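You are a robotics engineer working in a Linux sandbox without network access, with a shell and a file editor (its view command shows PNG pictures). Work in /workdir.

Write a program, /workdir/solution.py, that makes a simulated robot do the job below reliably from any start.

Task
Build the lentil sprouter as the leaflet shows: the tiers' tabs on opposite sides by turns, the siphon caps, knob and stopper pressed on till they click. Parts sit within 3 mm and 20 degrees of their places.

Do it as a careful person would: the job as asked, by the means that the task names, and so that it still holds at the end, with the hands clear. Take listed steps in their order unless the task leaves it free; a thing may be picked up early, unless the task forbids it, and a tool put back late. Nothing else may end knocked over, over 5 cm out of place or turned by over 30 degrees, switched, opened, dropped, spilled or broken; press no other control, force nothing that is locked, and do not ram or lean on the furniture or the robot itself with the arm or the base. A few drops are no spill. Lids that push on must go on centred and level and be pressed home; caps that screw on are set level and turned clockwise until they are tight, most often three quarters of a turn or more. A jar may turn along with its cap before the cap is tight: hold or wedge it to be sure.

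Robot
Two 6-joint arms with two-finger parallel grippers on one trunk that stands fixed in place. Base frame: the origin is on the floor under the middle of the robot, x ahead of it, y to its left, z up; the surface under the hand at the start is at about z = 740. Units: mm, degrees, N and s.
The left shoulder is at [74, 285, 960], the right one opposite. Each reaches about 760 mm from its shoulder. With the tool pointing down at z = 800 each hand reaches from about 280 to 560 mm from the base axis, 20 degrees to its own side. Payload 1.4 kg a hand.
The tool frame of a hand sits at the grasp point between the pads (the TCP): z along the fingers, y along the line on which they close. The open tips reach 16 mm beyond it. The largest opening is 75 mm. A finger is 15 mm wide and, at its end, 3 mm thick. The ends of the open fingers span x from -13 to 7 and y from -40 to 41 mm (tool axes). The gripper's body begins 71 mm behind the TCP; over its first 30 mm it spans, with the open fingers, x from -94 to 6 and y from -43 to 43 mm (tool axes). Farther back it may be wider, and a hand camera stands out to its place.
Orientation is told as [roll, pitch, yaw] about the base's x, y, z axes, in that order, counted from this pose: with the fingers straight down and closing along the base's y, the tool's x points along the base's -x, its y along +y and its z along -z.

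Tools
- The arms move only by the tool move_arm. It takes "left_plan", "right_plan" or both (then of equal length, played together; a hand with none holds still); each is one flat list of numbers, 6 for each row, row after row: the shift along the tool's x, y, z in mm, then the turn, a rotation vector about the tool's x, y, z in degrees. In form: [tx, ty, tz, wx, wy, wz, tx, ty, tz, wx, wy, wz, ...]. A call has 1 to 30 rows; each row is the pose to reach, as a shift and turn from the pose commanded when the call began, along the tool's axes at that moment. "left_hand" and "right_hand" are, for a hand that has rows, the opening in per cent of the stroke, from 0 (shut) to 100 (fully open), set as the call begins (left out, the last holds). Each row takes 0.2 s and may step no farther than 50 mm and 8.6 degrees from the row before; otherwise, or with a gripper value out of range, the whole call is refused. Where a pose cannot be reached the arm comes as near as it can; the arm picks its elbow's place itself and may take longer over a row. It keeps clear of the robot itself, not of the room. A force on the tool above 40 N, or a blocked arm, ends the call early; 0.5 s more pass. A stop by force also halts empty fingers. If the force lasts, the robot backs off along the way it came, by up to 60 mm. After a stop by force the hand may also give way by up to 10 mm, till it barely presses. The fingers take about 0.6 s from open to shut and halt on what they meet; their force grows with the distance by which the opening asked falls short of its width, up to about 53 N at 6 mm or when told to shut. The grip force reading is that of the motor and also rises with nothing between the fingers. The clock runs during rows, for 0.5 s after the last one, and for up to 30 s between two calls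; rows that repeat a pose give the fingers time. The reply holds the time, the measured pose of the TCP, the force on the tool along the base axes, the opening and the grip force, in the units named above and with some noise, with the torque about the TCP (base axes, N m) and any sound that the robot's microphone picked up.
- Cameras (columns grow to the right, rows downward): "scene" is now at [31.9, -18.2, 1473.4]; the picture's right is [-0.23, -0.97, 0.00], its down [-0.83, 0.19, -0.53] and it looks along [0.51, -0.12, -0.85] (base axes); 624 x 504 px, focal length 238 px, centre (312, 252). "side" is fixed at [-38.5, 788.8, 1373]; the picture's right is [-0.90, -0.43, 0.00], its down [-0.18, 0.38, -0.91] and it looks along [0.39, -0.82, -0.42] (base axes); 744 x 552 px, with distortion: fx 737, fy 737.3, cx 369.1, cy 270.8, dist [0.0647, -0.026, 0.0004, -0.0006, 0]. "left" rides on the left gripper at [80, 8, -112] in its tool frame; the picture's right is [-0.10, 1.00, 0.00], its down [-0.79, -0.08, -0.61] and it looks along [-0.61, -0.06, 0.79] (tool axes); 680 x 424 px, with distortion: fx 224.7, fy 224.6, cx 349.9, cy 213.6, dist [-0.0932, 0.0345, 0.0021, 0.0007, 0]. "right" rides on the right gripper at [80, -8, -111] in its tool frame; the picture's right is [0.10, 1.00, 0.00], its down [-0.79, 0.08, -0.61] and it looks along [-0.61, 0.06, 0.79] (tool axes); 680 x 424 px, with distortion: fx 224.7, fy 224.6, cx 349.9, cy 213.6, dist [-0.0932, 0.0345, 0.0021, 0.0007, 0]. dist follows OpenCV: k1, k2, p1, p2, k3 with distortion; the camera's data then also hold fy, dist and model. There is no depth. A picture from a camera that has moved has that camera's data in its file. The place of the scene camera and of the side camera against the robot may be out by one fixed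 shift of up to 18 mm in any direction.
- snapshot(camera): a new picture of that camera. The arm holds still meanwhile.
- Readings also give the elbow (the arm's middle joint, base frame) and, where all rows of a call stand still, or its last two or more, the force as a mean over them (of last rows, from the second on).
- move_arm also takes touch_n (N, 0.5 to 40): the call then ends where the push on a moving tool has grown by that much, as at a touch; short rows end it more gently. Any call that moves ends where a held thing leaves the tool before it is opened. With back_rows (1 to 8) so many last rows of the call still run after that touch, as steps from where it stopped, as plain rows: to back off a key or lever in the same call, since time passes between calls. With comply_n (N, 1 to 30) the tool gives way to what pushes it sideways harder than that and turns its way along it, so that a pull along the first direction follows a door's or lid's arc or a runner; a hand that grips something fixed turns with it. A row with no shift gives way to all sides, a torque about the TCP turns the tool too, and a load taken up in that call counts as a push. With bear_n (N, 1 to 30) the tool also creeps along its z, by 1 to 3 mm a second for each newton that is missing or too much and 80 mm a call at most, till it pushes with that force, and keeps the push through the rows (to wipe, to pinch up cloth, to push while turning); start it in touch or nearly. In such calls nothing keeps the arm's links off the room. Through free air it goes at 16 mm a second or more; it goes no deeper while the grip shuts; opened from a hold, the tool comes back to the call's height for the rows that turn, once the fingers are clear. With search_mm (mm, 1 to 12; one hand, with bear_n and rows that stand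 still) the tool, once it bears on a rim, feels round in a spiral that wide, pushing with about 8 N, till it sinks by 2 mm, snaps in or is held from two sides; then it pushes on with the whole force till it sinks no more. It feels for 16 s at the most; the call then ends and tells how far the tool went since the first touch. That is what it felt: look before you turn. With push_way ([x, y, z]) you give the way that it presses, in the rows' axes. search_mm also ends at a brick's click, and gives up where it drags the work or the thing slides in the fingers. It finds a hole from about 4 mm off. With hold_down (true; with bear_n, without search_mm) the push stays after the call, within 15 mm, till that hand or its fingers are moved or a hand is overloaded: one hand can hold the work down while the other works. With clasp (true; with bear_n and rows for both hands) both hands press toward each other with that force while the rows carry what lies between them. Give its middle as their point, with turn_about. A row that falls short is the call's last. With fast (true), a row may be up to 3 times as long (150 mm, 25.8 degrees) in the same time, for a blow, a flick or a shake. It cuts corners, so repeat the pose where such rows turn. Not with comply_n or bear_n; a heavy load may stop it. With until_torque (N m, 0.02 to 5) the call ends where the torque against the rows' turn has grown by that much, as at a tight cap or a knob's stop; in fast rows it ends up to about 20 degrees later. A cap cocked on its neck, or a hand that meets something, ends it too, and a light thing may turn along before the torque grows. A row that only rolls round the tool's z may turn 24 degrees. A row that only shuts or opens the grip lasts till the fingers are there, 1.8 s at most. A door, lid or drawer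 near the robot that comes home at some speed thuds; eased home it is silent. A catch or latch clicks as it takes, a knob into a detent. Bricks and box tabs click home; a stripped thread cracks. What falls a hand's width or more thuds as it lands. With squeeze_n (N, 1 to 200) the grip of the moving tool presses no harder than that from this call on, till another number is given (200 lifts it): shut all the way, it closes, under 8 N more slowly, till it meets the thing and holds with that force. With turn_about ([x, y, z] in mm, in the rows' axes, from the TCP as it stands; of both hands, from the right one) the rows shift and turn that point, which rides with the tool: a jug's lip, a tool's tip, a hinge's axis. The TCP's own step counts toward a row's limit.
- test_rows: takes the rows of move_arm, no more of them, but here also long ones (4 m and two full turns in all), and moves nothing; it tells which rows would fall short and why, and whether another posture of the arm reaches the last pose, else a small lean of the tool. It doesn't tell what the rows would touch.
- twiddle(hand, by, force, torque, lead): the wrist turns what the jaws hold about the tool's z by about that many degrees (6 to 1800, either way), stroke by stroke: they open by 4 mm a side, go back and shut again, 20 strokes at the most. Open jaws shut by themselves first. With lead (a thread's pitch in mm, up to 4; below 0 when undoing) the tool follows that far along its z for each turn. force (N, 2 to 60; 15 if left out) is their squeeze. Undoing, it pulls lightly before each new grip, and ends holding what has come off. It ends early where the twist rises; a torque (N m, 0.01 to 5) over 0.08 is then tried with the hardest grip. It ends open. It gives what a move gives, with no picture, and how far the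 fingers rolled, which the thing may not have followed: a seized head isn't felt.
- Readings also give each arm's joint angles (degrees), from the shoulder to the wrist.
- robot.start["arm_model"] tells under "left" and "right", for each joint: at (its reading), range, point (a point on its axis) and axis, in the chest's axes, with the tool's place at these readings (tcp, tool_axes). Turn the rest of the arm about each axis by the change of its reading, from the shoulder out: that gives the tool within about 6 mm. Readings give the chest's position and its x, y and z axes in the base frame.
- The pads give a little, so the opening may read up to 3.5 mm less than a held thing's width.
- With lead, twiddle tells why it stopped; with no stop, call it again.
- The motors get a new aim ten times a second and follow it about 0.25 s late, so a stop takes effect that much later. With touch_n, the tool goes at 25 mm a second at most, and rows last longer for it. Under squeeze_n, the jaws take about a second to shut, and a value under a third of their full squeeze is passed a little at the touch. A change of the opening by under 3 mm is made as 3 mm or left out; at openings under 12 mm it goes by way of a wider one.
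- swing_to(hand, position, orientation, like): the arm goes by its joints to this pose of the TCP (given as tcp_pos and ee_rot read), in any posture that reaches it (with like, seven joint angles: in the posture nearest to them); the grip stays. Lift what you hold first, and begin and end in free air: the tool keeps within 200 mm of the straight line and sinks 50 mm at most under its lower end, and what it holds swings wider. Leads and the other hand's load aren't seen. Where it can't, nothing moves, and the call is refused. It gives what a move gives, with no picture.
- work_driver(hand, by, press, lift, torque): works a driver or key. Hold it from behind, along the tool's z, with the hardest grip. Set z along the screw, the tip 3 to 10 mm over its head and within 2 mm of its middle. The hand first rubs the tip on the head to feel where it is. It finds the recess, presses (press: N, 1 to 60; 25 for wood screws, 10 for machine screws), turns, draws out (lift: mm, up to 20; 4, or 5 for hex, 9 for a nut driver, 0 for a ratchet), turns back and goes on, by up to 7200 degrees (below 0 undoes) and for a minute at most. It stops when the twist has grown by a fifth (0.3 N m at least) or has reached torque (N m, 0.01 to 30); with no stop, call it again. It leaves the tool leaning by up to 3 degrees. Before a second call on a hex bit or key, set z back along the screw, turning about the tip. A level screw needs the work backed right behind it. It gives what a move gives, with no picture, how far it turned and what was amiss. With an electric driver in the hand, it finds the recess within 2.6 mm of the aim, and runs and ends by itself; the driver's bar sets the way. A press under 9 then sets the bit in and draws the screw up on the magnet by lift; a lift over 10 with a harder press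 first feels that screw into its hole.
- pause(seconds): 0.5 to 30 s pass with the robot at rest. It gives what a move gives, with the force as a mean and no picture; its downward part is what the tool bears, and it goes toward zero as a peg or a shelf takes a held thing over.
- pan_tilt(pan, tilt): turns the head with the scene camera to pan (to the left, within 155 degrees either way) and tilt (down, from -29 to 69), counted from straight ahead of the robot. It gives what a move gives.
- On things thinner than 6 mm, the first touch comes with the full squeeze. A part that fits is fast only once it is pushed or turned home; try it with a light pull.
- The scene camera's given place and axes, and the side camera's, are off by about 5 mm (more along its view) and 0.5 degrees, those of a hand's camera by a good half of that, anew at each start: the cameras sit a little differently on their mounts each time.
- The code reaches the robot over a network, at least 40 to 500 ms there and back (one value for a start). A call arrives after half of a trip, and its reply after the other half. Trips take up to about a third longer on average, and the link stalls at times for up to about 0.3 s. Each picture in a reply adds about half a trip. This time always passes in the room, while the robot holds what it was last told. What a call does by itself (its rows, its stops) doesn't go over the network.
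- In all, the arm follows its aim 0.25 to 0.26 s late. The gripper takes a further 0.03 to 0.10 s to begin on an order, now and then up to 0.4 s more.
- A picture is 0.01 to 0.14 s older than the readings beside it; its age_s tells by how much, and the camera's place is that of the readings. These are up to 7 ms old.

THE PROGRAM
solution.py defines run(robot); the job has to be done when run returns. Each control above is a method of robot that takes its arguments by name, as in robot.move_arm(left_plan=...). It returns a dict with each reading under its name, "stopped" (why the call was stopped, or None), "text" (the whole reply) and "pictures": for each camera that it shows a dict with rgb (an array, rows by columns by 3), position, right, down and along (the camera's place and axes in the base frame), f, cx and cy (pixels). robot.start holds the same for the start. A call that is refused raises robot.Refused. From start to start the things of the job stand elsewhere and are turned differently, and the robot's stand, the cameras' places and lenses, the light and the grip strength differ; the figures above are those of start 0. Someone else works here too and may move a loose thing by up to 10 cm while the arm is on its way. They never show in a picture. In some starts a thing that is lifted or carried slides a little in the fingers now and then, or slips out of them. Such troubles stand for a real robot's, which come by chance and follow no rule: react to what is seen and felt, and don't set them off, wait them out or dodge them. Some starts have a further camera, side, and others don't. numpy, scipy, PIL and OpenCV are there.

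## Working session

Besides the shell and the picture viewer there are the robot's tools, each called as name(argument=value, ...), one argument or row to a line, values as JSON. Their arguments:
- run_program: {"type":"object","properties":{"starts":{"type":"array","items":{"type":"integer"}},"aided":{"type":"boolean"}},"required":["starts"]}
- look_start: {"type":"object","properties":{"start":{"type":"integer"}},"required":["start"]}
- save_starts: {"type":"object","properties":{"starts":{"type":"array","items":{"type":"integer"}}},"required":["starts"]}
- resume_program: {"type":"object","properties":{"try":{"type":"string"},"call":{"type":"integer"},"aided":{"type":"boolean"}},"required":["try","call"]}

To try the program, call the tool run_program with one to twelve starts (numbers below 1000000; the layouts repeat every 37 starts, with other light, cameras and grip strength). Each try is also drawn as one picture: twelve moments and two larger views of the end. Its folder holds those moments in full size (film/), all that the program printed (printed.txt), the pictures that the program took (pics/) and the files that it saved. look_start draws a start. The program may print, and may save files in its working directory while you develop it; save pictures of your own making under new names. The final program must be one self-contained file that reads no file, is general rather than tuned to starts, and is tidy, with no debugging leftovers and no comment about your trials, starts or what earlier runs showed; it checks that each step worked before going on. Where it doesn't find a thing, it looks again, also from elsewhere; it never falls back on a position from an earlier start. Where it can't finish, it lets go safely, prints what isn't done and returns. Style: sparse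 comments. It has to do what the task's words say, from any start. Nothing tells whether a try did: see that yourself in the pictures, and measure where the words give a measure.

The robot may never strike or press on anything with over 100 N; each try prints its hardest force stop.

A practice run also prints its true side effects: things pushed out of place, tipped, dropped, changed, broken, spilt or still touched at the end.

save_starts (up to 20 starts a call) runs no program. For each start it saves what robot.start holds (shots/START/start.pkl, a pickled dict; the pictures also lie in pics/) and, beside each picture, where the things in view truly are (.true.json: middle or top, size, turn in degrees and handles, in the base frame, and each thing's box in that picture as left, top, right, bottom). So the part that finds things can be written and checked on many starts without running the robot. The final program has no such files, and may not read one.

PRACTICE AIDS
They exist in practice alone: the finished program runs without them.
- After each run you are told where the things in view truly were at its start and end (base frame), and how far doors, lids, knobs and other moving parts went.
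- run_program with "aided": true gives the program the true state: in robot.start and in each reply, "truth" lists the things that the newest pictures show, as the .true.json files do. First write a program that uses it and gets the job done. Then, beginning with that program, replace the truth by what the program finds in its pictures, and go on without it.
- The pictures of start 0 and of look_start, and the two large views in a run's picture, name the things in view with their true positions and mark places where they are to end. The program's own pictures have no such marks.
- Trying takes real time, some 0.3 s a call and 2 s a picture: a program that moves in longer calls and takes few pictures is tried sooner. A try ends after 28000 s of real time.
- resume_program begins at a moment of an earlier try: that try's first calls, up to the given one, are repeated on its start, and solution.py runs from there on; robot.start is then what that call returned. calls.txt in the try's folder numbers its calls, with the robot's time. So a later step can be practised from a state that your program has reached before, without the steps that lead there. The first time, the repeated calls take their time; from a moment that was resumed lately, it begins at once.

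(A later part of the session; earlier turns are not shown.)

```bash
cd /workdir; cat src/c_arm.py src/d_parts.py
```

```text
# ---------------------------------------------------------------- arms

STROKE = 75.0
TIP = 16.0
# Sections of a finger: z, x of its back edge (the front edge is at 7), thickness.
FINGER = np.array([(TIP, -4.5, 2.5), (-12, -30, 7), (-35, -56, 15), (-47, -96, 19), (-70, -96, 23)])
# Joint offsets; shift and turn of the arm's base; shift and turn of the camera about the TCP.
ERROR_SPREAD = np.repeat([2.5, 2.5, 8.0, 1.0, 0.3, 0.4], 3)
# Newton millimetres for each degree by which a joint trails its command.
STIFFNESS = np.array([8000, 8000, 7000, 200, 200, 200])
WOBBLE_SPREAD = np.repeat([0.7, 0.15], 3)


def finger_piece(index, side, gap):
    return np.array([(x, side * (gap / 2 + y), z) for z, back, thick in FINGER[index:index + 2]
                     for x in (back, 7) for y in (0, thick)])


def hand_balls(gap):
    """Centres (tool axes) and radii of balls that cover the hand, with some slack away from the tips."""
    balls = []
    for z in (16, 11, 6, 0, -6, -12, -20, -28, -35, -47, -60):
        back, thick = (np.interp(-z, -FINGER[:, 0], FINGER[:, k]) for k in (1, 2))
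        balls += [(x, side * (gap / 2 + y), z, (TIP - z) / 20) for side in (-1, 1) for y in (0, thick)
                  for x in np.linspace(back, 7, 3 if z > -10 else 5)]
    balls += [(x, y, z, 20) for x in (-78, -44, -10) for y in (-28, 0, 28) for z in (-84, -110)]
    balls += [(x, y, -120, 20) for x in (30, 60, 86) for y in (-12, 12)]
    balls = np.array(balls, float)
    return balls[:, :3], balls[:, 3]


class Arm:
    def __init__(self, robot, name):
        self.robot, self.name = robot, name
        self.side = 1 if name == 'left' else -1
        points = np.array(robot.start['arm_model'][name]['point']) + np.round(robot.start['chest position'])
        self.base = shift(points[0, 0], points[0, 1], points[1, 2])
        self.mount = (turn(Z, 5.6 * self.side) @ shift(80.4, 0, -111.55 - 0.45 * self.side)
                      @ turn(Y, -37.7) @ turn(Z, 90))
        self.expected = np.zeros(18)
        self.errors = np.zeros(18)
        self.wobble = np.eye(4)
        self.tint = table_tint(robot.start['pictures'][name]['rgb'])
        self.calibrated = self.clicked = False
        self.held = self.grip = None
        self.note(robot.start)

    def note(self, reply):
        roll, pitch, yaw = reply[self.name + '_ee_rot']
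        self.read = shift(*reply[self.name + '_tcp_pos']) @ turn(Z, yaw) @ turn(Y, pitch) @ turn(X, roll) @ turn(Y, 180)
        self.force = np.array(reply[self.name + '_contact_force'], float)
        self.gap = reply[self.name + '_finger_gap']
        self.reply = reply

    def read_joints(self, read):
        return solve_joints(inverse(self.base) @ read)

    def true_base(self):
        return self.base @ from_twist(self.errors[6:12])

    def camera(self, q, errors):
        tool = self.base @ from_twist(errors[..., 6:12]) @ links(q + errors[..., :6])[3]
        return tool @ from_twist(errors[..., 12:]) @ self.mount

    def joints(self, pose):
        """What the joints have to read for the tool to be truly at pose."""
        return solve_joints(inverse(self.true_base()) @ pose @ inverse(self.wobble)) - self.errors[:6]

    def pose_at(self, q):
        return self.true_base() @ links(q + self.errors[:6])[3] @ self.wobble

    @property
    def q(self):
        return self.read_joints(self.read)

    @property
    def pose(self):
        return self.pose_at(self.q)

    def room(self, *poses):
        return np.min([joint_room(self.joints(pose)) for pose in poses], 0)

    def balls(self, pose, gap):
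        points, radii = hand_balls(gap)
        q = np.nan_to_num(self.joints(pose)) + self.errors[:6]
        elbow, end, wrist, _ = (self.true_base() @ frame for frame in links(q))
        limb = [carry(elbow, [(-60, 0, 60), (-60, 0, 150)]), carry(end, [(0, 0, 0), (-35, 0, WRIST)]),
                carry(wrist, [(0, 0, 0), (0, 0, 35)])]
        return np.concatenate([carry(pose, points)] + limb, -2), np.append(radii, [45, 45, 48, 42, 42, 42])

    def rows(self, path, since=None):
        """The plan that leads through joint readings, counted from where the tool is read to be, or from since."""
        if not np.isfinite(path).all():
            raise Failed('a pose is out of reach')
        rows = to_twist(inverse(self.read if since is None else since) @ self.base @ links(np.asarray(path))[3])
        for before, row in zip(rows[:, 3:], rows[1:, 3:]):
            if norm(row - before) > 180:
                row *= 1 - 360 / norm(row)
        return {self.name + '_plan': rows.round(3).ravel().tolist()}

    def admits(self, path):
        """Whether the robot lets the arm go this way, clear of its own body."""
        try:
            text = self.robot.test_rows(**self.rows(path))['text']
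        except self.robot.Refused as refusal:  # dev
            log('TEST REFUSED', refusal); return False  # dev
        except self.robot.Refused:
            return False
        if 'fall short' in text: log('NOT ADMITTED' if 'would meet' in text else 'short', text[:200])  # dev
        return 'would meet' not in text

    def play(self, path, gap=None, since=None, **options):
        """Moves through joint readings, one a row; tells why it was stopped, if it was."""
        if gap is not None:
            options[self.name + '_hand'] = float(np.clip(100 * gap / STROKE, 0, 100))
        try:
            self.note(self.robot.move_arm(**self.rows(path, since), **options))
        except self.robot.Refused as refusal:
            raise Failed(f'a move was refused: {refusal}')
        self.clicked |= any(sound in str(self.reply.get('heard')) for sound in ('snap', 'click'))
        log('  play', self.name, len(path), options, '->', origin(self.pose), 'err', to_twist(inverse(self.base @ links(path[-1])[3]) @ self.read), 'F', self.force, 'gap', self.gap, self.reply['stopped'], self.reply.get('heard'), [l for l in self.reply['text'].split('\n') if not l.startswith(('time_s', 'left_', 'right_', 'chest', 'head', 'truth', 'heard', 'stopped', 'left joints', 'right joints'))])  # dev
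        if self.reply.get('heard'): log('HEARD', self.reply['heard'])  # dev
        if self.reply['stopped'] and 'touch_n' not in options: log('STOPPED', self.reply['stopped'])  # dev
        if self.held and gap is None and self.gap < self.held.kind.width / 2:
            lost, self.held = self.held, None
            lost.last_spot = origin(self.pose)
            raise Failed(f'the {lost.name} slipped out of the fingers')
        if 'out of reach' in self.reply['text'] and self.miss(path[-1]) > 8:
            raise Failed('the arm cannot get there')
        return self.reply['stopped']

    def miss(self, q):
        """How far the tool is from where these joint readings would have it, in millimetres at arm's length."""
        twist = to_twist(inverse(self.base @ links(q)[3]) @ self.read)
        return max(norm(twist[:3]), 3 * norm(twist[3:]))

    def go(self, goal, pace=15.0, rest=0, **options):
        """A straight move of about pace millimetres a row."""
        start = self.pose
        twist = to_twist(inverse(start) @ goal)
        count = int(np.clip(np.ceil(max(norm(twist[:3]) / pace, norm(twist[3:]) / 5)), 1, 30 - rest))
        shares = np.minimum(np.arange(1, count + rest + 1) / count, 1)
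        return self.play(self.joints(start @ from_twist(shares[:, None] * twist)), **options)

    def lower(self, goal, touch=5.0, pace=4.0):
        """Goes down to goal; False if something is in the way. Friction can feel like a touch, so it tries again."""
        for _ in range(6):
            height = self.pose[2, 3]
            if not self.go(goal, pace, touch_n=touch):
                return True
            if height - self.pose[2, 3] < 1.0:
                break
        return False

    def push(self, most, travel):
        """Pushes straight down, harder step by step, until something clicks; ends without force.

        The wrist is far softer than the shoulder, so each joint is led by its own share of the force.
        """
        line, commanded = self.pose, self.read
        for force in np.arange(5, 1.6 * most, 2.5):
            q = self.joints(shift(z=self.pose[2, 3] - line[2, 3] - 0.5) @ line)
            levers = np.degrees((self.pose_at(q + 0.01 * np.eye(6))[:, 2, 3] - self.pose_at(q)[2, 3]) / 0.01)
            aim = q - force * levers / STIFFNESS
            if not joint_room(aim) > -10:
                break
            stopped = self.play([aim], since=commanded)
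            commanded = self.read if stopped else self.base @ links(aim)[3]
            log('    push', force, 'lead', aim - self.q, 'off', origin(self.pose - line), 'F', self.force)  # dev
            if stopped or self.clicked or self.force[2] > most or line[2, 3] - self.pose[2, 3] > travel:
                break
        # Under load the joints read deeper than the tool is, so it may take more than one step to ease off.
        for _ in range(3):
            self.play(np.linspace(self.read_joints(commanded), self.q, 5)[1:], since=commanded)
            commanded = self.base @ links(self.joints(lifted(self.pose, -self.force[2] / 4)))[3]
            if self.force[2] < 5:
                break

    def set_gap(self, gap, rows=3, **options):
        self.play(np.tile(self.q, (rows, 1)), gap, **options)

    def follow(self, path, gap=None):
        """Runs along a finely sampled path of joint readings, starting and ending gently."""
        poses = links(path)[3]
        steps = to_twist(inverse(poses[:-1]) @ poses[1:])
        length = np.append(0, np.cumsum(np.maximum(norm(steps[:, :3]) / 36, norm(steps[:, 3:]) / 6) + 1e-6))
        calls = int(np.ceil(length[-1] / 20))
        count = int(np.ceil(1.25 * length[-1] / calls)) + 1
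        share = np.arange(1, count + 1) / count
        share = share - 0.25 * np.sin(2 * np.pi * share) / (2 * np.pi)
        for call in range(calls):
            places = (call + share) * length[-1] / calls
            rows = np.stack([np.interp(places, length, joint) for joint in path.T], -1)
            if self.play(rows, gap) or self.miss(rows[-1]) > 18:
                return False
        return True

    def snapshot(self):
        view = View(self.robot.snapshot(camera=self.name)['pictures'][self.name], self.tint)
        view.arm, view.q = self, self.read_joints(view.pose @ inverse(self.mount))
        view.gap = self.gap
        return view

    def measure_mount(self, views):
        """The open fingertips show how the camera sits on the hand."""
        shifts = []
        for view in views:
            placed, view.pose = view.pose, self.mount
            view.hidden[:] = 0
            tips = [finger_piece(0, side, view.gap) for side in (-1, 1)]
            fit = Fit(view, tips, 'black', [4, 4, 4], (12, 8, 4, 2.5, 2.5), usable=lambda points: points[:, 2] > -8)
            view.pose = placed
            if fit.quality > 0.6:
                shifts.append(fit.shift)
        if shifts:
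            self.errors[12:15] = self.expected[12:15] = MOUNT_BIAS - np.median(shifts, 0)
        log('mount', self.name, np.array(shifts))  # dev
        return bool(shifts)


MOUNT_BIAS = np.array([0.0, 0.0, -1.6])


class Mark:
    """A place that stays the same from picture to picture."""

    def __init__(self, point, spread):
        self.point, self.expected, self.spread = np.array(point, float), np.array(point, float), np.array(spread, float)


class Calibration:
    """Least squares over all sightings, for the arms' errors and the places of the marks."""

    def __init__(self, arms):
        self.arms, self.sightings = arms, []

    def add(self, view, seen):
        axes = view.pose[:3, :3]
        points = np.array([(point - origin(view.pose)) @ axes for _, point, _ in seen])
        covariances = np.array([axes.T @ covariance @ axes + 0.1 ** 2 * np.eye(3) for _, _, covariance in seen])
        view.sighting = dict(arm=view.arm, q=view.q, marks=[mark for mark, _, _ in seen], points=points,
                             covariances=covariances, wobble=np.zeros(6), weights=np.ones(len(seen)))
        self.sightings.append(view.sighting)

    def solve(self, rounds=3):
        marks = list({id(mark): mark for sighting in self.sightings for mark in sighting['marks']}.values())
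        first = {id(mark): 36 + 3 * k for k, mark in enumerate(marks)}
        expected = np.concatenate([arm.expected for arm in self.arms] + [mark.expected for mark in marks])
        prior = np.concatenate([ERROR_SPREAD] * 2 + [mark.spread for mark in marks]) ** -2.0
        for round_ in range(rounds + 1):
            state = np.concatenate([arm.errors for arm in self.arms] + [mark.point for mark in marks])
            normal, pull = np.diag(prior), prior * (expected - state)
            for sighting in self.sightings:
                slope, miss, trust = self.linearise(sighting, reweigh=round_ > 0)
                columns = np.concatenate([18 * self.arms.index(sighting['arm']) + np.arange(18)]
                                         + [first[id(mark)] + np.arange(3) for mark in sighting['marks']])
                normal[np.ix_(columns, columns)] += slope.T @ trust @ slope
                pull[columns] += slope.T @ trust @ miss
            if round_ < rounds:
                state = state + np.linalg.solve(normal, pull)
                for k, arm in enumerate(self.arms):
                    arm.errors = state[18 * k:18 * k + 18]
                for mark in marks:
                    mark.point = state[first[id(mark)]:][:3]

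    @staticmethod
    def linearise(sighting, reweigh):
        arm, count = sighting['arm'], len(sighting['marks'])
        cameras = arm.camera(sighting['q'], arm.errors + np.vstack([np.zeros(18), 0.01 * np.eye(18)]))
        cameras = np.concatenate([cameras, cameras[0] @ from_twist(0.01 * np.eye(6))])
        local = carry(inverse(cameras), [mark.point for mark in sighting['marks']]).reshape(25, -1)
        slope, miss = (local[1:] - local[0]).T / 0.01, sighting['points'].ravel() - local[0]
        sway = slope[:, 18:] * WOBBLE_SPREAD ** 2 @ slope[:, 18:].T
        for k, covariance in enumerate(sighting['covariances']):
            rows = slice(3 * k, 3 * k + 3)
            if reweigh:
                surprise = miss[rows] @ np.linalg.solve(covariance + sway[rows, rows], miss[rows])
                sighting['weights'][k] = 1 / (1 + (surprise / 12) ** 2)
            sway[rows, rows] += covariance / sighting['weights'][k] + (1 / sighting['weights'][k] - 1) * 0.2 * np.eye(3)
        trust = np.linalg.inv(sway)
        sighting['wobble'] = WOBBLE_SPREAD ** 2 * (slope[:, 18:].T @ trust @ miss)
        sighting['miss'] = miss - slope[:, 18:] @ sighting['wobble']  # dev
        return np.hstack([slope[:, :18], np.kron(np.eye(count), cameras[0, :3, :3].T)]), miss, trust


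# ---------------------------------------------------------------- parts

class Kind:
    def __init__(self, radius, height, rings, hold, wall=None, floor=0.0, hole=None, spigot=()):
        self.radius, self.height, self.wall, self.floor, self.hole = radius, height, wall, floor, hole
        self.hold_top, self.hold_depth, self.width = hold
        self.opening = max(self.width + 15, 24)
        self.big = radius > 30
        self.body, self.nested_body = (np.vstack([circle(r, z, 72 if self.big else 32) for r, z in shown])
                                       for shown in ([*spigot, *rings], rings))
        self.hull = np.vstack([circle(radius, z, 24 if self.big else 6) for z in (0, height)])


# Rings are (radius, z). A hold is the top of what the fingers take, how deep they reach, and its width.
# A hole is (x, z, radius) in the part's axes, whose x points to the tab or the filler neck.
BOWL = Kind(60, 50, [(59.1, 2.3), (58.8, 22.6), (56.3, 50.7)], (50, 20, 7), wall=52.0, floor=5)
TIER = Kind(55, 42, [(54.5, 5.6), (54.6, 42)], (42, 20, 3), wall=52.0, floor=10, hole=(24.0, 29.5, 2.8),
            spigot=[(49, 0)])
LID = Kind(55, 11, [(54.9, 7.0), (54.9, 10.0)], (24, 10, 9), floor=10, hole=(35.0, 20.5, 6.5))
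CAP = Kind(9, 22, [(8.3, 0.6), (8.75, 20.7), (7.5, 22.2)], (22, 14, 17))
KNOB = Kind(13, 28, [(12.5, 0.4), (12.9, 26), (11.75, 27.7)], (28, 17, 25))
STOPPER = Kind(10.5, 23, [(5.8, 0), (9.5, 8.3), (10.3, 13), (9, 22.8)], (23, 11, 20))
TAB = np.column_stack(grid((54, 76), (-6, 6), (15, 42)))
TIER.hull = np.vstack([TIER.hull, TAB])
# How deep a tier or the lid nests in what is under it.
NEST = 6.0
VENTS = circle(40.0, LID.floor, 18)[3:16]


class Part:
    def __init__(self, name, kind, colour):
        self.name, self.kind, self.colour = name, kind, colour
        self.mark = self.attitude = self.seen = self.last_spot = None
        self.turn_known = self.built = False
        self.ground = TABLE

    def put(self, pose, spread=(30, 30, 0.2)):
        self.mark, self.attitude = Mark(origin(pose), spread), shift(*-origin(pose)) @ pose
        self.ground = pose[2, 3] if self.upright else self.middle[2] - self.kind.radius
        self.last_spot = self.spot

    @property
    def pose(self):
        return shift(*self.mark.point) @ self.attitude

    @property
    def middle(self):
        return origin(self.pose @ shift(z=self.kind.height / 2))

    @property
    def spot(self):
        return np.append(self.middle[:2], self.ground)

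    @property
    def yaw(self):
        return bearing(self.attitude[:3, 0])

    @property
    def upright(self):
        return self.attitude[2, 2] > 0.9

    @property
    def on_table(self):
        return self.ground < TABLE + 4

    def body(self):
        return carry(self.pose, self.kind.body if self.on_table else self.kind.nested_body)

    def distance(self, points):
        """From points to the part, which is taken as a few rings and upright or lying cylinders."""
        kind = self.kind
        x, y, z = np.moveaxis((points - self.mark.point) @ self.attitude[:3, :3], -1, 0)

        def solid(across, top):
            beyond = np.maximum(z - top, -z)
            return np.where((across > 0) | (beyond > 0), np.hypot(np.maximum(across, 0), np.maximum(beyond, 0)),
                            np.maximum(across, beyond))

        out = np.hypot(x, y)
        pieces = [solid(out - kind.radius, max(kind.floor - 7, 1) if kind.wall else kind.height)]
        if kind.wall:
            pieces.append(solid(np.maximum(out - kind.radius, kind.wall - out), kind.height))
        if kind is TIER and self.turn_known:
            pieces += [solid(np.maximum(np.abs(x - 65) - 10, np.abs(y) - 6), 40), solid(np.hypot(x - 24, y) - 5, 29)]
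        elif kind is TIER:
            pieces.append(solid(out - 75, 40))
        elif kind is LID:
            pieces.append(solid(np.hypot(x - 34, y) - 11, 21) if self.turn_known else solid(out - 47, 21))
            pieces.append(solid(out - 5, 24))
        return np.min(pieces, 0)


def fit_part(view, part, pose, spread, reaches=(6, 4, 2.5, 2.5)):
    """The lid is measured by its vents where enough of them show; all else by its outline."""
    if part.kind is LID and part.turn_known:
        fit = SpotFit(view, pose, VENTS, spread)
        if fit.quality > 0.8:
            return fit
    shape = part.kind.body if part.on_table or not part.mark else part.kind.nested_body
    return Fit(view, [carry(pose, shape)], part.colour, spread, reaches, 160 if part.kind.big else 48)


def resting(kind, spot, yaw, tilt):
    """The pose of a part that touches the ground, with its middle over spot and its top tilted toward yaw."""
    height = kind.height / 2 * np.abs(np.cos(np.radians(tilt))) + kind.radius * np.sin(np.radians(tilt))
    return shift(spot[..., 0], spot[..., 1], spot[..., 2] + height) @ turn(Z, yaw) @ turn(Y, tilt) @ shift(z=-kind.height / 2)


def scores(view, part, feet, ground):
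    """For places on a ground of some colour: how much the view looks like the part standing there, and how much is seen."""
    kind, eye = part.kind, origin(view.pose)
    away = feet - eye
    ring = heading(bearing(away)[:, None] + np.arange(15, 360, 30))
    far = np.cos(np.radians(np.arange(15, 360, 30))) > 0
    top = far | (norm(away[:, :2]) < kind.radius)[:, None]
    bottom = 9 if kind in (LID, STOPPER) else 2
    rim = view.pixels(feet[:, None] + ring * (kind.radius - 1) + np.where(top, kind.height, bottom)[..., None] * [0, 0, 1])
    middle = rim.mean(1, keepdims=True)
    outward = (rim - middle) / (norm(rim - middle)[..., None] + 1e-6)
    slack = (1.0 + (6 if kind is CAP else 2.5) * view.focal[0] / norm(away))[:, None, None]
    inner, outer = rim - outward * np.minimum(slack, 0.45 * norm(rim - middle)[..., None]), rim + outward * slack
    shown = view.shows(inner) & view.shows(outer)
    inside = (view.match(part.colour, inner) + view.match(part.colour, (inner + 2 * middle) / 3)) / 2
    outside = view.match(part.colour, outer)
    if ground:
        outside = (outside + 1 - view.match(ground, outer)) / 2
    return ((inside - outside) * shown).mean(1), shown.mean(1)


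def best_places(views, part, centre, radius, ground, count):
    """The likeliest places for a part within radius of centre, as (score, foot), best first."""
    step = 4.0 if part.kind.big else 2.5
    span = np.arange(-radius, radius + step, step)
    feet = np.column_stack(grid(centre[0] + span, centre[1] + span, [centre[2]]))
    feet = feet[norm(feet - centre) <= radius]
    middles = feet + [0, 0, part.kind.height * 0.7]
    feet = feet[np.max([view.match(part.colour, view.pixels(middles)) for view in views], 0) > 0.3]
    total, seen = np.sum([scores(view, part, feet, ground) for view in views], 0) if len(feet) else np.zeros((2, 0))
    score = total / np.maximum(seen, 0.7 if len(views) == 1 else 1.5)
    places = []
    while len(places) < count and len(score) and score.max() > 0.25:
        best = np.argmax(score)
        places.append((score[best], feet[best]))
        score[norm(feet - feet[best]) < 1.9 * part.kind.radius] = 0
    return places
```

```bash
cd /workdir; cat src/e_room.py src/f_eyes.py
```

```text
# ---------------------------------------------------------------- the room

class Room:
    """The table, and how high things stand on it: space is free where a view shows the table through it."""

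    CELL = 6.0
    CORNER = np.array([-60.0, -780.0, TABLE])
    SHAPE = (180, 260, 60)

    def __init__(self):
        self.cells = self.CORNER + self.CELL * np.stack(np.mgrid[:self.SHAPE[0], :self.SHAPE[1], :1], -1)[:, :, 0]
        self.heights = np.full(self.SHAPE[:2], np.inf)
        self.depth = self.front = self.ends = self.field = None

    def carve(self, view, reach):
        table = cv2.erode((likeness(view.smooth, 'table') > 0.4).astype(np.float32), np.ones((2, 2))) * (1 - view.hidden)
        near = norm(self.cells - origin(view.pose)) < reach
        for height in (220, 170, 130, 100, 80, 60, 48, 36, 24, 12, 0):
            open_ = near & (self.heights > height)
            if TABLE + height < view.pose[2, 3] - 50:
                free = view.sample(table, view.pixels(self.cells[open_] + [0, 0, height])) > 0.6
                self.heights[open_] = np.where(free, height, self.heights[open_])

    def find_table(self):
        labels, count = ndimage.label(ndimage.binary_opening(self.heights == 0, iterations=2))
        bare = self.cells[(labels > 0) & (np.bincount(labels.ravel())[labels] > 250)]
        if len(bare) < 500:
            raise Failed('the table is not in sight')
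        depths = bare @ heading(np.arange(-70, 70.1, 0.5)).T
        fronts = np.percentile(depths, 0.2, axis=0)
        best = np.argmax((depths < fronts + 20).sum(0))
        self.depth, self.front = -70 + 0.5 * best, fronts[best]
        self.ends = np.percentile(bare @ heading(self.depth + 90), [0.1, 99.9])
        self.bare = bare
        log('table', self.depth, self.front, self.ends)  # dev

    def on_table(self, points, margin):
        along = points @ heading(self.depth + 90)
        return (points @ heading(self.depth) > self.front + margin) & (along > self.ends[0] + margin)

    def assume(self, height, back):
        """Before the table has been looked over: things of this height, up to the depth back."""
        depth = self.cells @ heading(self.depth)
        self.build(np.where(depth < back, height, np.inf))

    def update(self, parts):
        for part in parts:
            if part.mark:
                near = norm((self.cells - part.middle)[..., :2]) < part.kind.radius + (28 if part.kind.big else 16)
                self.heights[near & self.on_table(self.cells, 0)] = 0
        self.build(self.heights)

    def build(self, heights):
        along = self.cells @ heading(self.depth + 90)
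        heights = np.where(self.cells @ heading(self.depth) < self.front + 15, 0, heights)
        heights = np.where(along < self.ends[0] + 20, 0, heights)
        heights = ndimage.grey_opening(np.minimum(heights, 1000), (2, 2))
        solid = heights[..., None] > self.CELL * np.arange(self.SHAPE[2])
        self.field = (ndimage.distance_transform_edt(~solid) * self.CELL - self.CELL).astype(np.float32)

    def distance(self, points):
        """From points to the wall at the table's right end and to all that is not a part."""
        index = np.moveaxis((points - self.CORNER) / self.CELL, -1, 0)
        clutter = ndimage.map_coordinates(self.field, index, order=1, mode='nearest')
        return np.minimum(clutter, points @ heading(self.depth + 90) - self.ends[0])


# ---------------------------------------------------------------- moving about and looking

# Middles and half sizes of the plate that carries the arms and of the arms' own feet.
BODY = np.array([((40, 0, 875), (132, 435, 20)), ((60, 300, 920), (60, 60, 40)), ((60, -300, 920), (60, 60, 40))])
# Where to look first: share of the way from right to left, depth on the table, swing and lean of the hand.
SURVEY = [(0.15, 150, 15, -10), (0.3, 260, 50, 20), (0.5, 140, -30, -10), (0.85, 160, -45, 0), (0.7, 280, 10, 25),
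          (0.55, 130, 55, -10)]


class Workcell:
    def __init__(self, robot):
        self.robot = robot
        self.arms = [Arm(robot, 'right'), Arm(robot, 'left')]
        self.main, self.active = None, self.arms[0]
        self.calibration = Calibration(self.arms)
        self.room = Room()
        self.bowl, self.lid = Part('bowl', BOWL, 'white'), Part('lid', LID, 'white')
        self.tiers = [Part(colour + ' tier', TIER, colour) for colour in ('green', 'yellow', 'orange')]
        self.caps = [Part('siphon cap', CAP, 'red') for _ in range(3)]
        self.knob, self.stopper = Part('knob', KNOB, 'wood'), Part('stopper', STOPPER, 'blue')
        self.parts = [self.bowl, *self.tiers, self.lid, *self.caps, self.knob, self.stopper]
        self.stack = [self.bowl]
        self.last_goal, self.bad_goals = None, []

    def standing(self):
        return [part for part in self.parts if part.mark]

    def clearance(self, arm, poses, gap, ignore=(), load=None):
        """The least room round the hand and its load at each pose; the table counts as farther than it is."""
        points, radii = arm.balls(poses, gap)
        if load is not None:
            points = np.concatenate([points, carry(poses, load)], -2)
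            radii = np.append(radii, np.zeros(len(load)))
        room = np.minimum(self.room.distance(points), points[..., 2] - TABLE + np.where(radii < 2, 8, 3))
        for middle, half in BODY:
            room = np.minimum(room, norm(np.maximum(np.abs(points - middle) - half, 0)))
        for part in self.standing():
            near = norm(points - part.middle) < part.kind.radius + 110
            if part not in ignore and near.any():
                room[near] = np.minimum(room[near], part.distance(points[near]))
        for other in self.arms:
            if other is not arm:
                centres, sizes = other.balls(other.pose, other.gap)
                for centre, size in zip(centres[-30::2], sizes[-30::2]):
                    room = np.minimum(room, norm(points - centre) - size - 40)
        return (room - radii).min(-1)

    def travel(self, arm, goal, gap=None, then=None):
        """Takes the hand to goal by the roomiest of several ways, if it can go on from there to then."""
        arm.wobble = np.eye(4)
        self.last_goal = goal if then is None else then
        load = carry(arm.grip, arm.held.kind.hull) if arm.held else None
        for _ in range(3):
            start, end = arm.q, arm.joints(goal)
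            onward = [] if then is None else [arm.joints(then)]
            if not np.isfinite([start, end, *onward]).all():
                raise Failed('a pose is out of reach')
            options = []
            for route in self.routes(arm, start, end):
                path = np.vstack([np.linspace(a, b, 16, endpoint=False) for a, b in zip(route, route[1:])] + [end])
                if not np.isfinite(path).all():
                    continue
                poses = arm.pose_at(path)
                room = self.clearance(arm, poses, max(arm.gap, gap or 0), load=load)
                length = np.append(0, np.cumsum(norm(np.diff(origin(poses), axis=0)) + np.abs(np.diff(path, axis=0)).max(1)))
                wanted = np.minimum(np.minimum(room[0] + length / 3, room[-1] + (length[-1] - length) / 3), 25)
                lack, squeeze = max((wanted - room).max(), 0), min(room[0], room[-1], 4) - room.min()
                if squeeze < 4:
                    options.append((length[-1] + 40 * lack + 1000 * (squeeze > 1), path))
                if lack < 3 and len(options) > 3:
                    break
            options.sort(key=lambda option: option[0])
            path = next((path for _, path in options[:5] if arm.admits(np.vstack([path[::1 + len(path) // 26], end, *onward]))), None)
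            if path is None:
                raise Failed('there is no free way for the hand')
            log('travel', arm.name, origin(goal), end, 'cost %.0f' % options[0][0], len(path))  # dev
            if arm.follow(path, gap):
                return
            self.rise(arm, 20)
        raise Failed('the arm is held up on its way')

    @staticmethod
    def rise(arm, height):
        """Straight up, or as far as the arm's reach allows."""
        for goal in lifted(arm.pose, height * np.array([1, 0.6, 0.3])):
            if arm.room(goal) > -6:
                return arm.go(goal, 8)

    @staticmethod
    def routes(arm, start, end):
        def raised(q, by, back):
            pose = arm.pose_at(q)
            for more in (0, 25, 50, 80):
                moved = shift(*(-(back + more) * heading(q[0]) + [0, 0, by])) @ pose
                if arm.room(moved) > 0:
                    return arm.joints(moved)
            return q + [0, -by / 6, 0, 0, 0, 0]

        yield [start, end]
        for by, back in ((30, 0), (70, 0), (120, 0), (70, 70), (190, 0), (150, 90)):
            yield [start, raised((start + end) / 2, by, back), end]
            yield [start, raised(start, by, back), end]
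            yield [start, raised(end, by, back), end]
            yield [start, raised(start, by, back), raised(end, by, back), end]
        for reach in (230, 320):
            high = [arm.joints(tool_pose(origin(arm.base) + reach * heading(q[0]) + [0, 0, 70], q[0] - q[5], 10))
                    for q in (start, end)]
            yield [start, raised(start, 40, 0), *high, raised(end, 40, 0), end]

    def park(self, arm):
        yaws = arm.side * np.arange(0, 61, 10.0)
        poses = tool_pose(origin(arm.base) + 170 * heading(yaws) + [0, 0, 60], yaws, 0)
        room = np.minimum(self.clearance(arm, poses, STROKE), 70) + np.abs(yaws) / 20
        self.travel(arm, poses[np.argmax(room)], None if arm.held else STROKE)

    def cover(self, view, part=None):
        """Marks what the hand, its load and the parts in front of part hide in a view."""
        view.hidden[:] = 0
        arm = getattr(view, 'arm', None)
        if arm:
            tool = view.pose @ inverse(from_twist(arm.errors[12:]) @ arm.mount)
            pieces = [finger_piece(k, side, view.gap) for k in range(4) for side in (-1, 1)]
            pieces += [np.column_stack(grid((-94, 7), (-45, 45), (-66, -100))),
                       np.column_stack(grid((-70, -14), (-30, 30), (-90, -150)))]
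            if arm.held and arm.held is not part:
                pieces.append(carry(arm.grip, arm.held.kind.body))
            for piece in pieces:
                view.hide(carry(tool, piece), 10 if not arm.calibrated else 2 if part is arm.held else 4)
        if part is None or not part.mark:
            return
        eye = origin(view.pose)
        for other in self.standing():
            beneath = other.ground < part.ground - 5
            if other is not part and not beneath and norm(other.middle - eye) < norm(part.middle - eye):
                view.hide(other.body(), 3)
            if other.kind is TIER and other.turn_known and (other is part or not beneath):
                view.hide(carry(other.pose, TAB), 2)

    def in_view(self, view, part):
        """How much of a part's outline a view shows; none if it is far off or seen too much from the side."""
        away = part.middle - origin(view.pose)
        distance = norm(away)
        steep = -away[2] - part.kind.height / 2 > distance * (0.25 if part.kind.big else 0.1)
        if not steep or distance > (620 if part.kind.big else 400) or norm(view.flat(part.middle)) > 1.6:
            return 0.0
        self.cover(view, part)
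        return view.shows(view.pixels(view.outline(part.body(), 40)[0])).mean()

    def sight(self, view, part):
        """Fits a part where it was or, failing that, near by; gives the fit and where it started from, or None."""
        rough, good = not view.arm.calibrated, 0.55 if part.kind.big else 0.72
        fit = None if rough else fit_part(view, part, part.pose, (5, 5, 3))
        if fit and fit.quality > good and fit.shown > 0.35 and (fit.quality > 0.75 or norm(fit.shift) < 5):
            return fit, np.zeros(3)
        if part in self.stack[:-1]:
            return None
        others = [other.middle for other in self.standing()
                  if other.colour == part.colour and other is not part and abs(other.ground - part.ground) < 20]
        for score, place in best_places([view], part, part.spot, 70 if rough else 130, 'table' * part.on_table, 4):
            if score > 0.55 and all(norm((place - other)[:2]) > part.kind.radius + 4 for other in others):
                start = place - part.spot
                fit = fit_part(view, part, shift(*start) @ part.pose, (12, 12, 12 if rough else 2), (10, 7, 4, 2.5, 2.5))
                return (fit, start) if fit.quality > (good if rough else 0.75) and fit.shown > 0.35 else None
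        return None

    def displace(self, part, by):
        """Notes that a part has been moved, and with it the whole stack if it is on that."""
        along = [other for other in self.standing() if other.built] if part.built else [part]
        for other in along:
            other.put(shift(*by[:2]) @ other.pose, (30, 30, 0.2 if other.on_table else 0.5))
        part.turn_known = part.built and part.turn_known

    @staticmethod
    def bare_at(view, part):
        pixels = view.pixels(part.middle + np.vstack([circle(part.kind.radius * share, 0, 16) for share in (0.2, 0.5)]))
        return (view.match('table', pixels) > 0.4).mean()

    def look(self, arm):
        view = arm.snapshot()
        view.pose = arm.camera(view.q, arm.errors)
        arm.wobble = np.eye(4)
        self.measure(view)
        return view

    def measure(self, view):
        """Measures the parts in a view, notices if one has been moved, and refines the arm's errors."""
        arm = view.arm
        fits, moved, gone = {}, {}, []
        for part in self.standing():
            buried = part in self.stack[1:-1] or (part.built and not part.kind.big)
            shown = 0 if buried or not (part.kind.big or arm.calibrated) else self.in_view(view, part)
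            fit, start = shown > 0.4 and self.sight(view, part) or (None, None)
            if shown > 0.4: log('    sight %-12s d %.0f shown %.2f' % (part.name, norm(part.middle - origin(view.pose)), shown), *([] if not fit else ['q %.2f' % fit.quality, start + fit.shift]))  # dev
            if fit:
                miss = start + fit.free_shift
                slack = 2 + norm(part.middle - origin(view.pose)) / 100
                if not arm.calibrated or miss @ np.linalg.solve(fit.covariance + slack ** 2 * np.eye(3), miss) < 9:
                    fits[part] = fit, part.mark.point + miss
                elif part not in self.stack[:-1]:
                    fits[part], moved[part] = (fit, part.mark.point + miss), start + fit.shift
            elif shown > 0.8 and arm.calibrated and not part.built and self.bare_at(view, part) > 0.8:
                gone.append(part)
        if moved or gone: log('    MOVED', [(p.name, v) for p, v in moved.items()], 'GONE', [p.name for p in gone], 'of', len(fits))  # dev
        if len(moved) > 1 and len(moved) >= len(fits) - 1:
            # When all things seem to have moved, it is the picture that is off.
            return self.cover(view)
        for part in gone:
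            part.mark = None
        for part, by in moved.items():
            self.displace(part, by)
        for part, (fit, _) in fits.items():
            part.seen = view
            if isinstance(fit, SpotFit):
                part.attitude = turn(Z, bearing((fit.motion @ part.attitude)[:3, 0]))
        seen = [(part.mark, point, fit.covariance) for part, (fit, point) in fits.items()]
        if seen:
            self.calibration.add(view, seen)
            self.calibration.solve()
            wobble = from_twist(view.sighting['wobble'])
            view.pose = arm.camera(view.q, arm.errors) @ wobble
            mount = from_twist(arm.errors[12:]) @ arm.mount
            arm.wobble = mount @ wobble @ inverse(mount)
            log('  look', arm.name, len(seen), 'wobble', view.sighting['wobble'], 'miss', view.sighting['miss'])  # dev
        self.cover(view)

    def scene(self):
        picture = self.robot.snapshot(camera='scene')['pictures']['scene']
        return View(picture, table_tint(picture['rgb']))

    def get_bearings(self):
        """Finds the table and the big parts from the head, with the arms out of the way."""
        picture = self.robot.start['pictures']['scene']
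        self.room.carve(View(picture, table_tint(picture['rgb'])), 1300)
        self.room.find_table()
        self.room.assume(100, self.room.front + 350)
        for arm in self.arms:
            self.park(arm)
        pan, tilt = self.robot.start['head pan, tilt']
        for aside in (0, 20, -20):
            if aside:
                self.robot.pan_tilt(pan=pan + aside, tilt=tilt)
            view = self.scene()
            self.room.carve(view, 1300)
            self.room.find_table()
            self.find([view], self.parts[:5])
            if all(part.mark for part in self.parts[:5]):
                break
        if not self.bowl.mark:
            raise Failed('the bowl is not in sight')
        self.room.assume(70, self.bowl.middle @ heading(self.room.depth) + 120)

    def grounds(self, part):
        """Where a loose part may have got to: the middle, radius and colour of each place."""
        room, top = self.room, self.stack[-1]
        yield heading(room.depth) * (room.front + 200) + heading(room.depth + 90) * (room.ends[0] + 330) + [0, 0, TABLE], 480, 'table'
        if part.last_spot is None:
            return
        if not part.kind.big:
            for other in self.standing():
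                if other.kind.big and other not in self.stack[:-1] and other.upright:
                    yield other.mark.point + [0, 0, other.kind.floor], 48, other.colour
        elif top.built and top.kind.wall:
            yield top.mark.point + [0, 0, top.kind.height - NEST], 45, None

    def find(self, views, parts):
        """Looks all over the table, and in what stands on it, for those of the parts whose place is not known."""
        for part in parts:
            if part.mark:
                continue
            best = (0.5, None)
            for score, foot in [place for ground in self.grounds(part) for place in best_places(views, part, *ground, 6)]:
                taken = any(norm((foot - other.middle)[:2]) < other.kind.radius + part.kind.radius - 4
                            and other.ground > foot[2] - 3 for other in self.standing())
                if taken or score < 0.5 or not self.room.on_table(foot, -15):
                    continue
                misfit, pose = (0, shift(*foot)) if part.kind.big else self.posture(views, part, foot)
                log('  find', part.name, '%.2f %.2f' % (score, misfit), foot)  # dev
                if score - misfit / 2 > best[0]:
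                    best = (score - misfit / 2, pose)
            if best[1] is not None:
                part.put(best[1], (30, 30, 0.2 if best[1][2, 3] < TABLE + 20 else 1.5))
                part.turn_known = False

    def posture(self, views, part, foot):
        """Whether a small part stands or lies at foot, and which way: the misfit (0 to 1) and the pose."""
        kind = part.kind
        views = [view for view in views if view.shows(view.pixels(foot + circle(20, 10, 8))).all()
                 and norm(view.flat(foot)) < 1.3]
        views = sorted(views, key=lambda view: norm(foot - origin(view.pose)))[:3]
        if not views:
            return 0.5, shift(*foot)

        def lying(yaw):
            return resting(kind, foot, yaw, 90)

        def trial(pose):
            fits = [Fit(view, [carry(pose, kind.body)], part.colour, [6, 6, 0.5], (6, 3, 2.5), 40) for view in views]
            return np.mean([fit.misfit for fit in fits]), shift(*np.median([fit.shift for fit in fits], 0) * [1, 1, 0]) @ pose

        standing = trial(shift(*foot))
        if standing[0] < 0.1 and len(views) > 1:
            return standing
        yaw = min(np.arange(0, 180, 15.0), key=lambda yaw: trial(lying(yaw))[0])
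        fallen = min((trial(lying(yaw + more)) for more in (-8, -4, 0, 4, 8)), key=lambda result: result[0])
        log('  posture', part.name, foot, 'standing %.2f lying %.2f' % (standing[0], fallen[0]), bearing(fallen[1][:3, 2]))  # dev
        return standing if standing[0] < fallen[0] + (0 if kind is CAP else 0.15) else fallen

    def find_turn(self, view, part):
        """A tier's or the lid's turn, from the dark hole of its pipe or neck."""
        x, z, radius = part.kind.hole
        self.cover(view, part)
        eye = origin(view.pose)  # dev
        light = np.ptp(view.smooth, axis=-1) if part.kind is TIER else view.smooth.max(-1)

        def contrast(yaws):
            poses = shift(*part.mark.point) @ turn(Z, yaws)
            inner = view.pixels(carry(poses, circle(0.45 * radius, z, 6, x)))
            outer = view.pixels(carry(poses, circle(radius + 1.6, z, 12, x)))
            ring = np.percentile(view.sample(light, outer), 35, axis=1)
            return np.log((ring + 0.05) / (view.sample(light, inner).mean(1) + 0.05)) * view.shows(outer).all(1)

        yaws = np.arange(0, 360, 1.5)
        strength = contrast(yaws)
        yaw = yaws[np.argmax(strength - 9 * part.built * (np.abs(wrap(yaws - part.yaw)) > 15))]
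        rival = strength[np.abs(wrap(yaws - yaw)) > 20].max()
        strength = contrast(np.array([yaw]))
        spot = origin(shift(*part.mark.point) @ turn(Z, yaw) @ shift(x, 0, z))
        for _ in range(3):
            patch = spot + np.vstack([circle(share * (radius + 1.2), 0, int(30 * share)) for share in (0.2, 0.4, 0.6, 0.8, 1)])
            values = view.sample(light, view.pixels(patch))
            weight = np.maximum((values.min() + np.percentile(values[-30:], 35)) / 2 - values, 0) + 1e-9
            spot = weight @ patch / weight.sum()
        offset = spot - part.mark.point
        log('    turn', part.name, 'd %.0f strength %.2f rival %.2f yaw %.1f -> %.1f r %.1f' % (norm(spot - eye), strength.max(), rival, yaw, bearing(offset), norm(offset[:2])))  # dev
        if strength[0] < max(0.22, 2 * rival) or abs(norm(offset[:2]) - x) > radius:
            return None
        part.attitude, part.turn_known = turn(Z, bearing(offset)), True
        if part.kind is LID:
            fit = SpotFit(view, part.pose, VENTS, (3, 3, 2))
            if fit.quality > 0.7:
                part.attitude = turn(Z, bearing((fit.motion @ part.attitude)[:3, 0]))
        return spot

    def open_end(self, view, part):
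        """Evidence that the foot of a lying part (above 0) or its top (below 0) is the hollow end."""
        kind, eye = part.kind, origin(view.pose)
        self.cover(view, part)
        facing = part.attitude[:3, 2] @ (eye - part.middle) / norm(eye - part.middle)
        face = view.pixels(carry(part.pose, circle(2.0, kind.height * (facing > 0), 8)))
        flank = view.pixels(part.middle + circle(3.0, kind.radius - 1, 8))
        width = abs(facing) * 2 * kind.radius * view.focal[0] / norm(eye - part.middle)
        if width < 6 or not view.shows(np.vstack([face, flank])).all():
            return 0.0
        ratio = np.median(view.sample(view.rgb, face).max(-1)) / np.median(view.sample(view.rgb, flank).max(-1))
        log('    end', part.middle, 'facing %.2f width %.1f ratio %.2f' % (facing, width, ratio))  # dev
        return np.sign(facing) * np.clip(np.log(ratio / 0.22) / 0.4, -1, 1) * min(width / 10, 1)

    def viewpoints(self, arm, target, distances, aims=(14,)):
        """Tool poses whose camera sees target at an angle aim off the fingers' direction, and their traits."""
        towards = bearing(target - origin(arm.base))
        swing, lean, distance, aim = grid(np.arange(-90, 91, 15), np.arange(-20, 46, 10), distances, aims)
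        ahead = distance[:, None] * turn(Y, -aim)[:, :3, 2] + origin(arm.mount) * [1, 0, 1]
        poses = tool_pose(target, towards + swing, lean) @ shift(*-ahead.T)
        keep = arm.room(poses) > 4
        poses = poses[keep]
        load = carry(arm.grip, arm.held.kind.hull) if arm.held else None
        room = self.clearance(arm, poses, STROKE, load=load) if len(poses) else np.zeros(0)
        return poses, distance[keep], swing[keep], lean[keep], room

    def survey(self, arm):
        """Pictures from several sides, which calibrate the arm and show what stands where."""
        ahead, left = heading(self.room.depth), heading(self.room.depth + 90)
        places = np.array([part.middle for part in self.standing() if part.kind.big])
        low, high = (places @ left).min(), (places @ left).max()
        views = []
        for share, depth, swing_wish, lean_wish in SURVEY:
            target = (low + share * (high - low)) * left + (self.room.front + depth) * ahead + [0, 0, TABLE]
            poses, distance, swing, lean, room = self.viewpoints(arm, target, (300, 350, 400, 460, 530), (14, 25, 38))
            merit = np.minimum(room, 40) * 4 - distance / 4 - np.abs(lean - lean_wish) * 1.5 - np.abs(swing - swing_wish)
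            if len(poses) and room[np.argmax(merit)] > 25:
                self.travel(arm, poses[np.argmax(merit)], STROKE)
                views.append(self.look(arm))
        if not arm.calibrated:
            if not arm.measure_mount(views):
                raise Failed('the fingertips cannot be made out')
            self.calibration.solve(6)
            arm.calibrated = True
            for _ in range(2):
                self.review(views)
        return views

    def review(self, views):
        """Measures earlier views anew with what is known by now."""
        for view in views:
            stale = getattr(view, 'sighting', None)
            self.calibration.sightings = [other for other in self.calibration.sightings if other is not stale]
            view.pose = view.arm.camera(view.q, view.arm.errors)
            self.measure(view)
```

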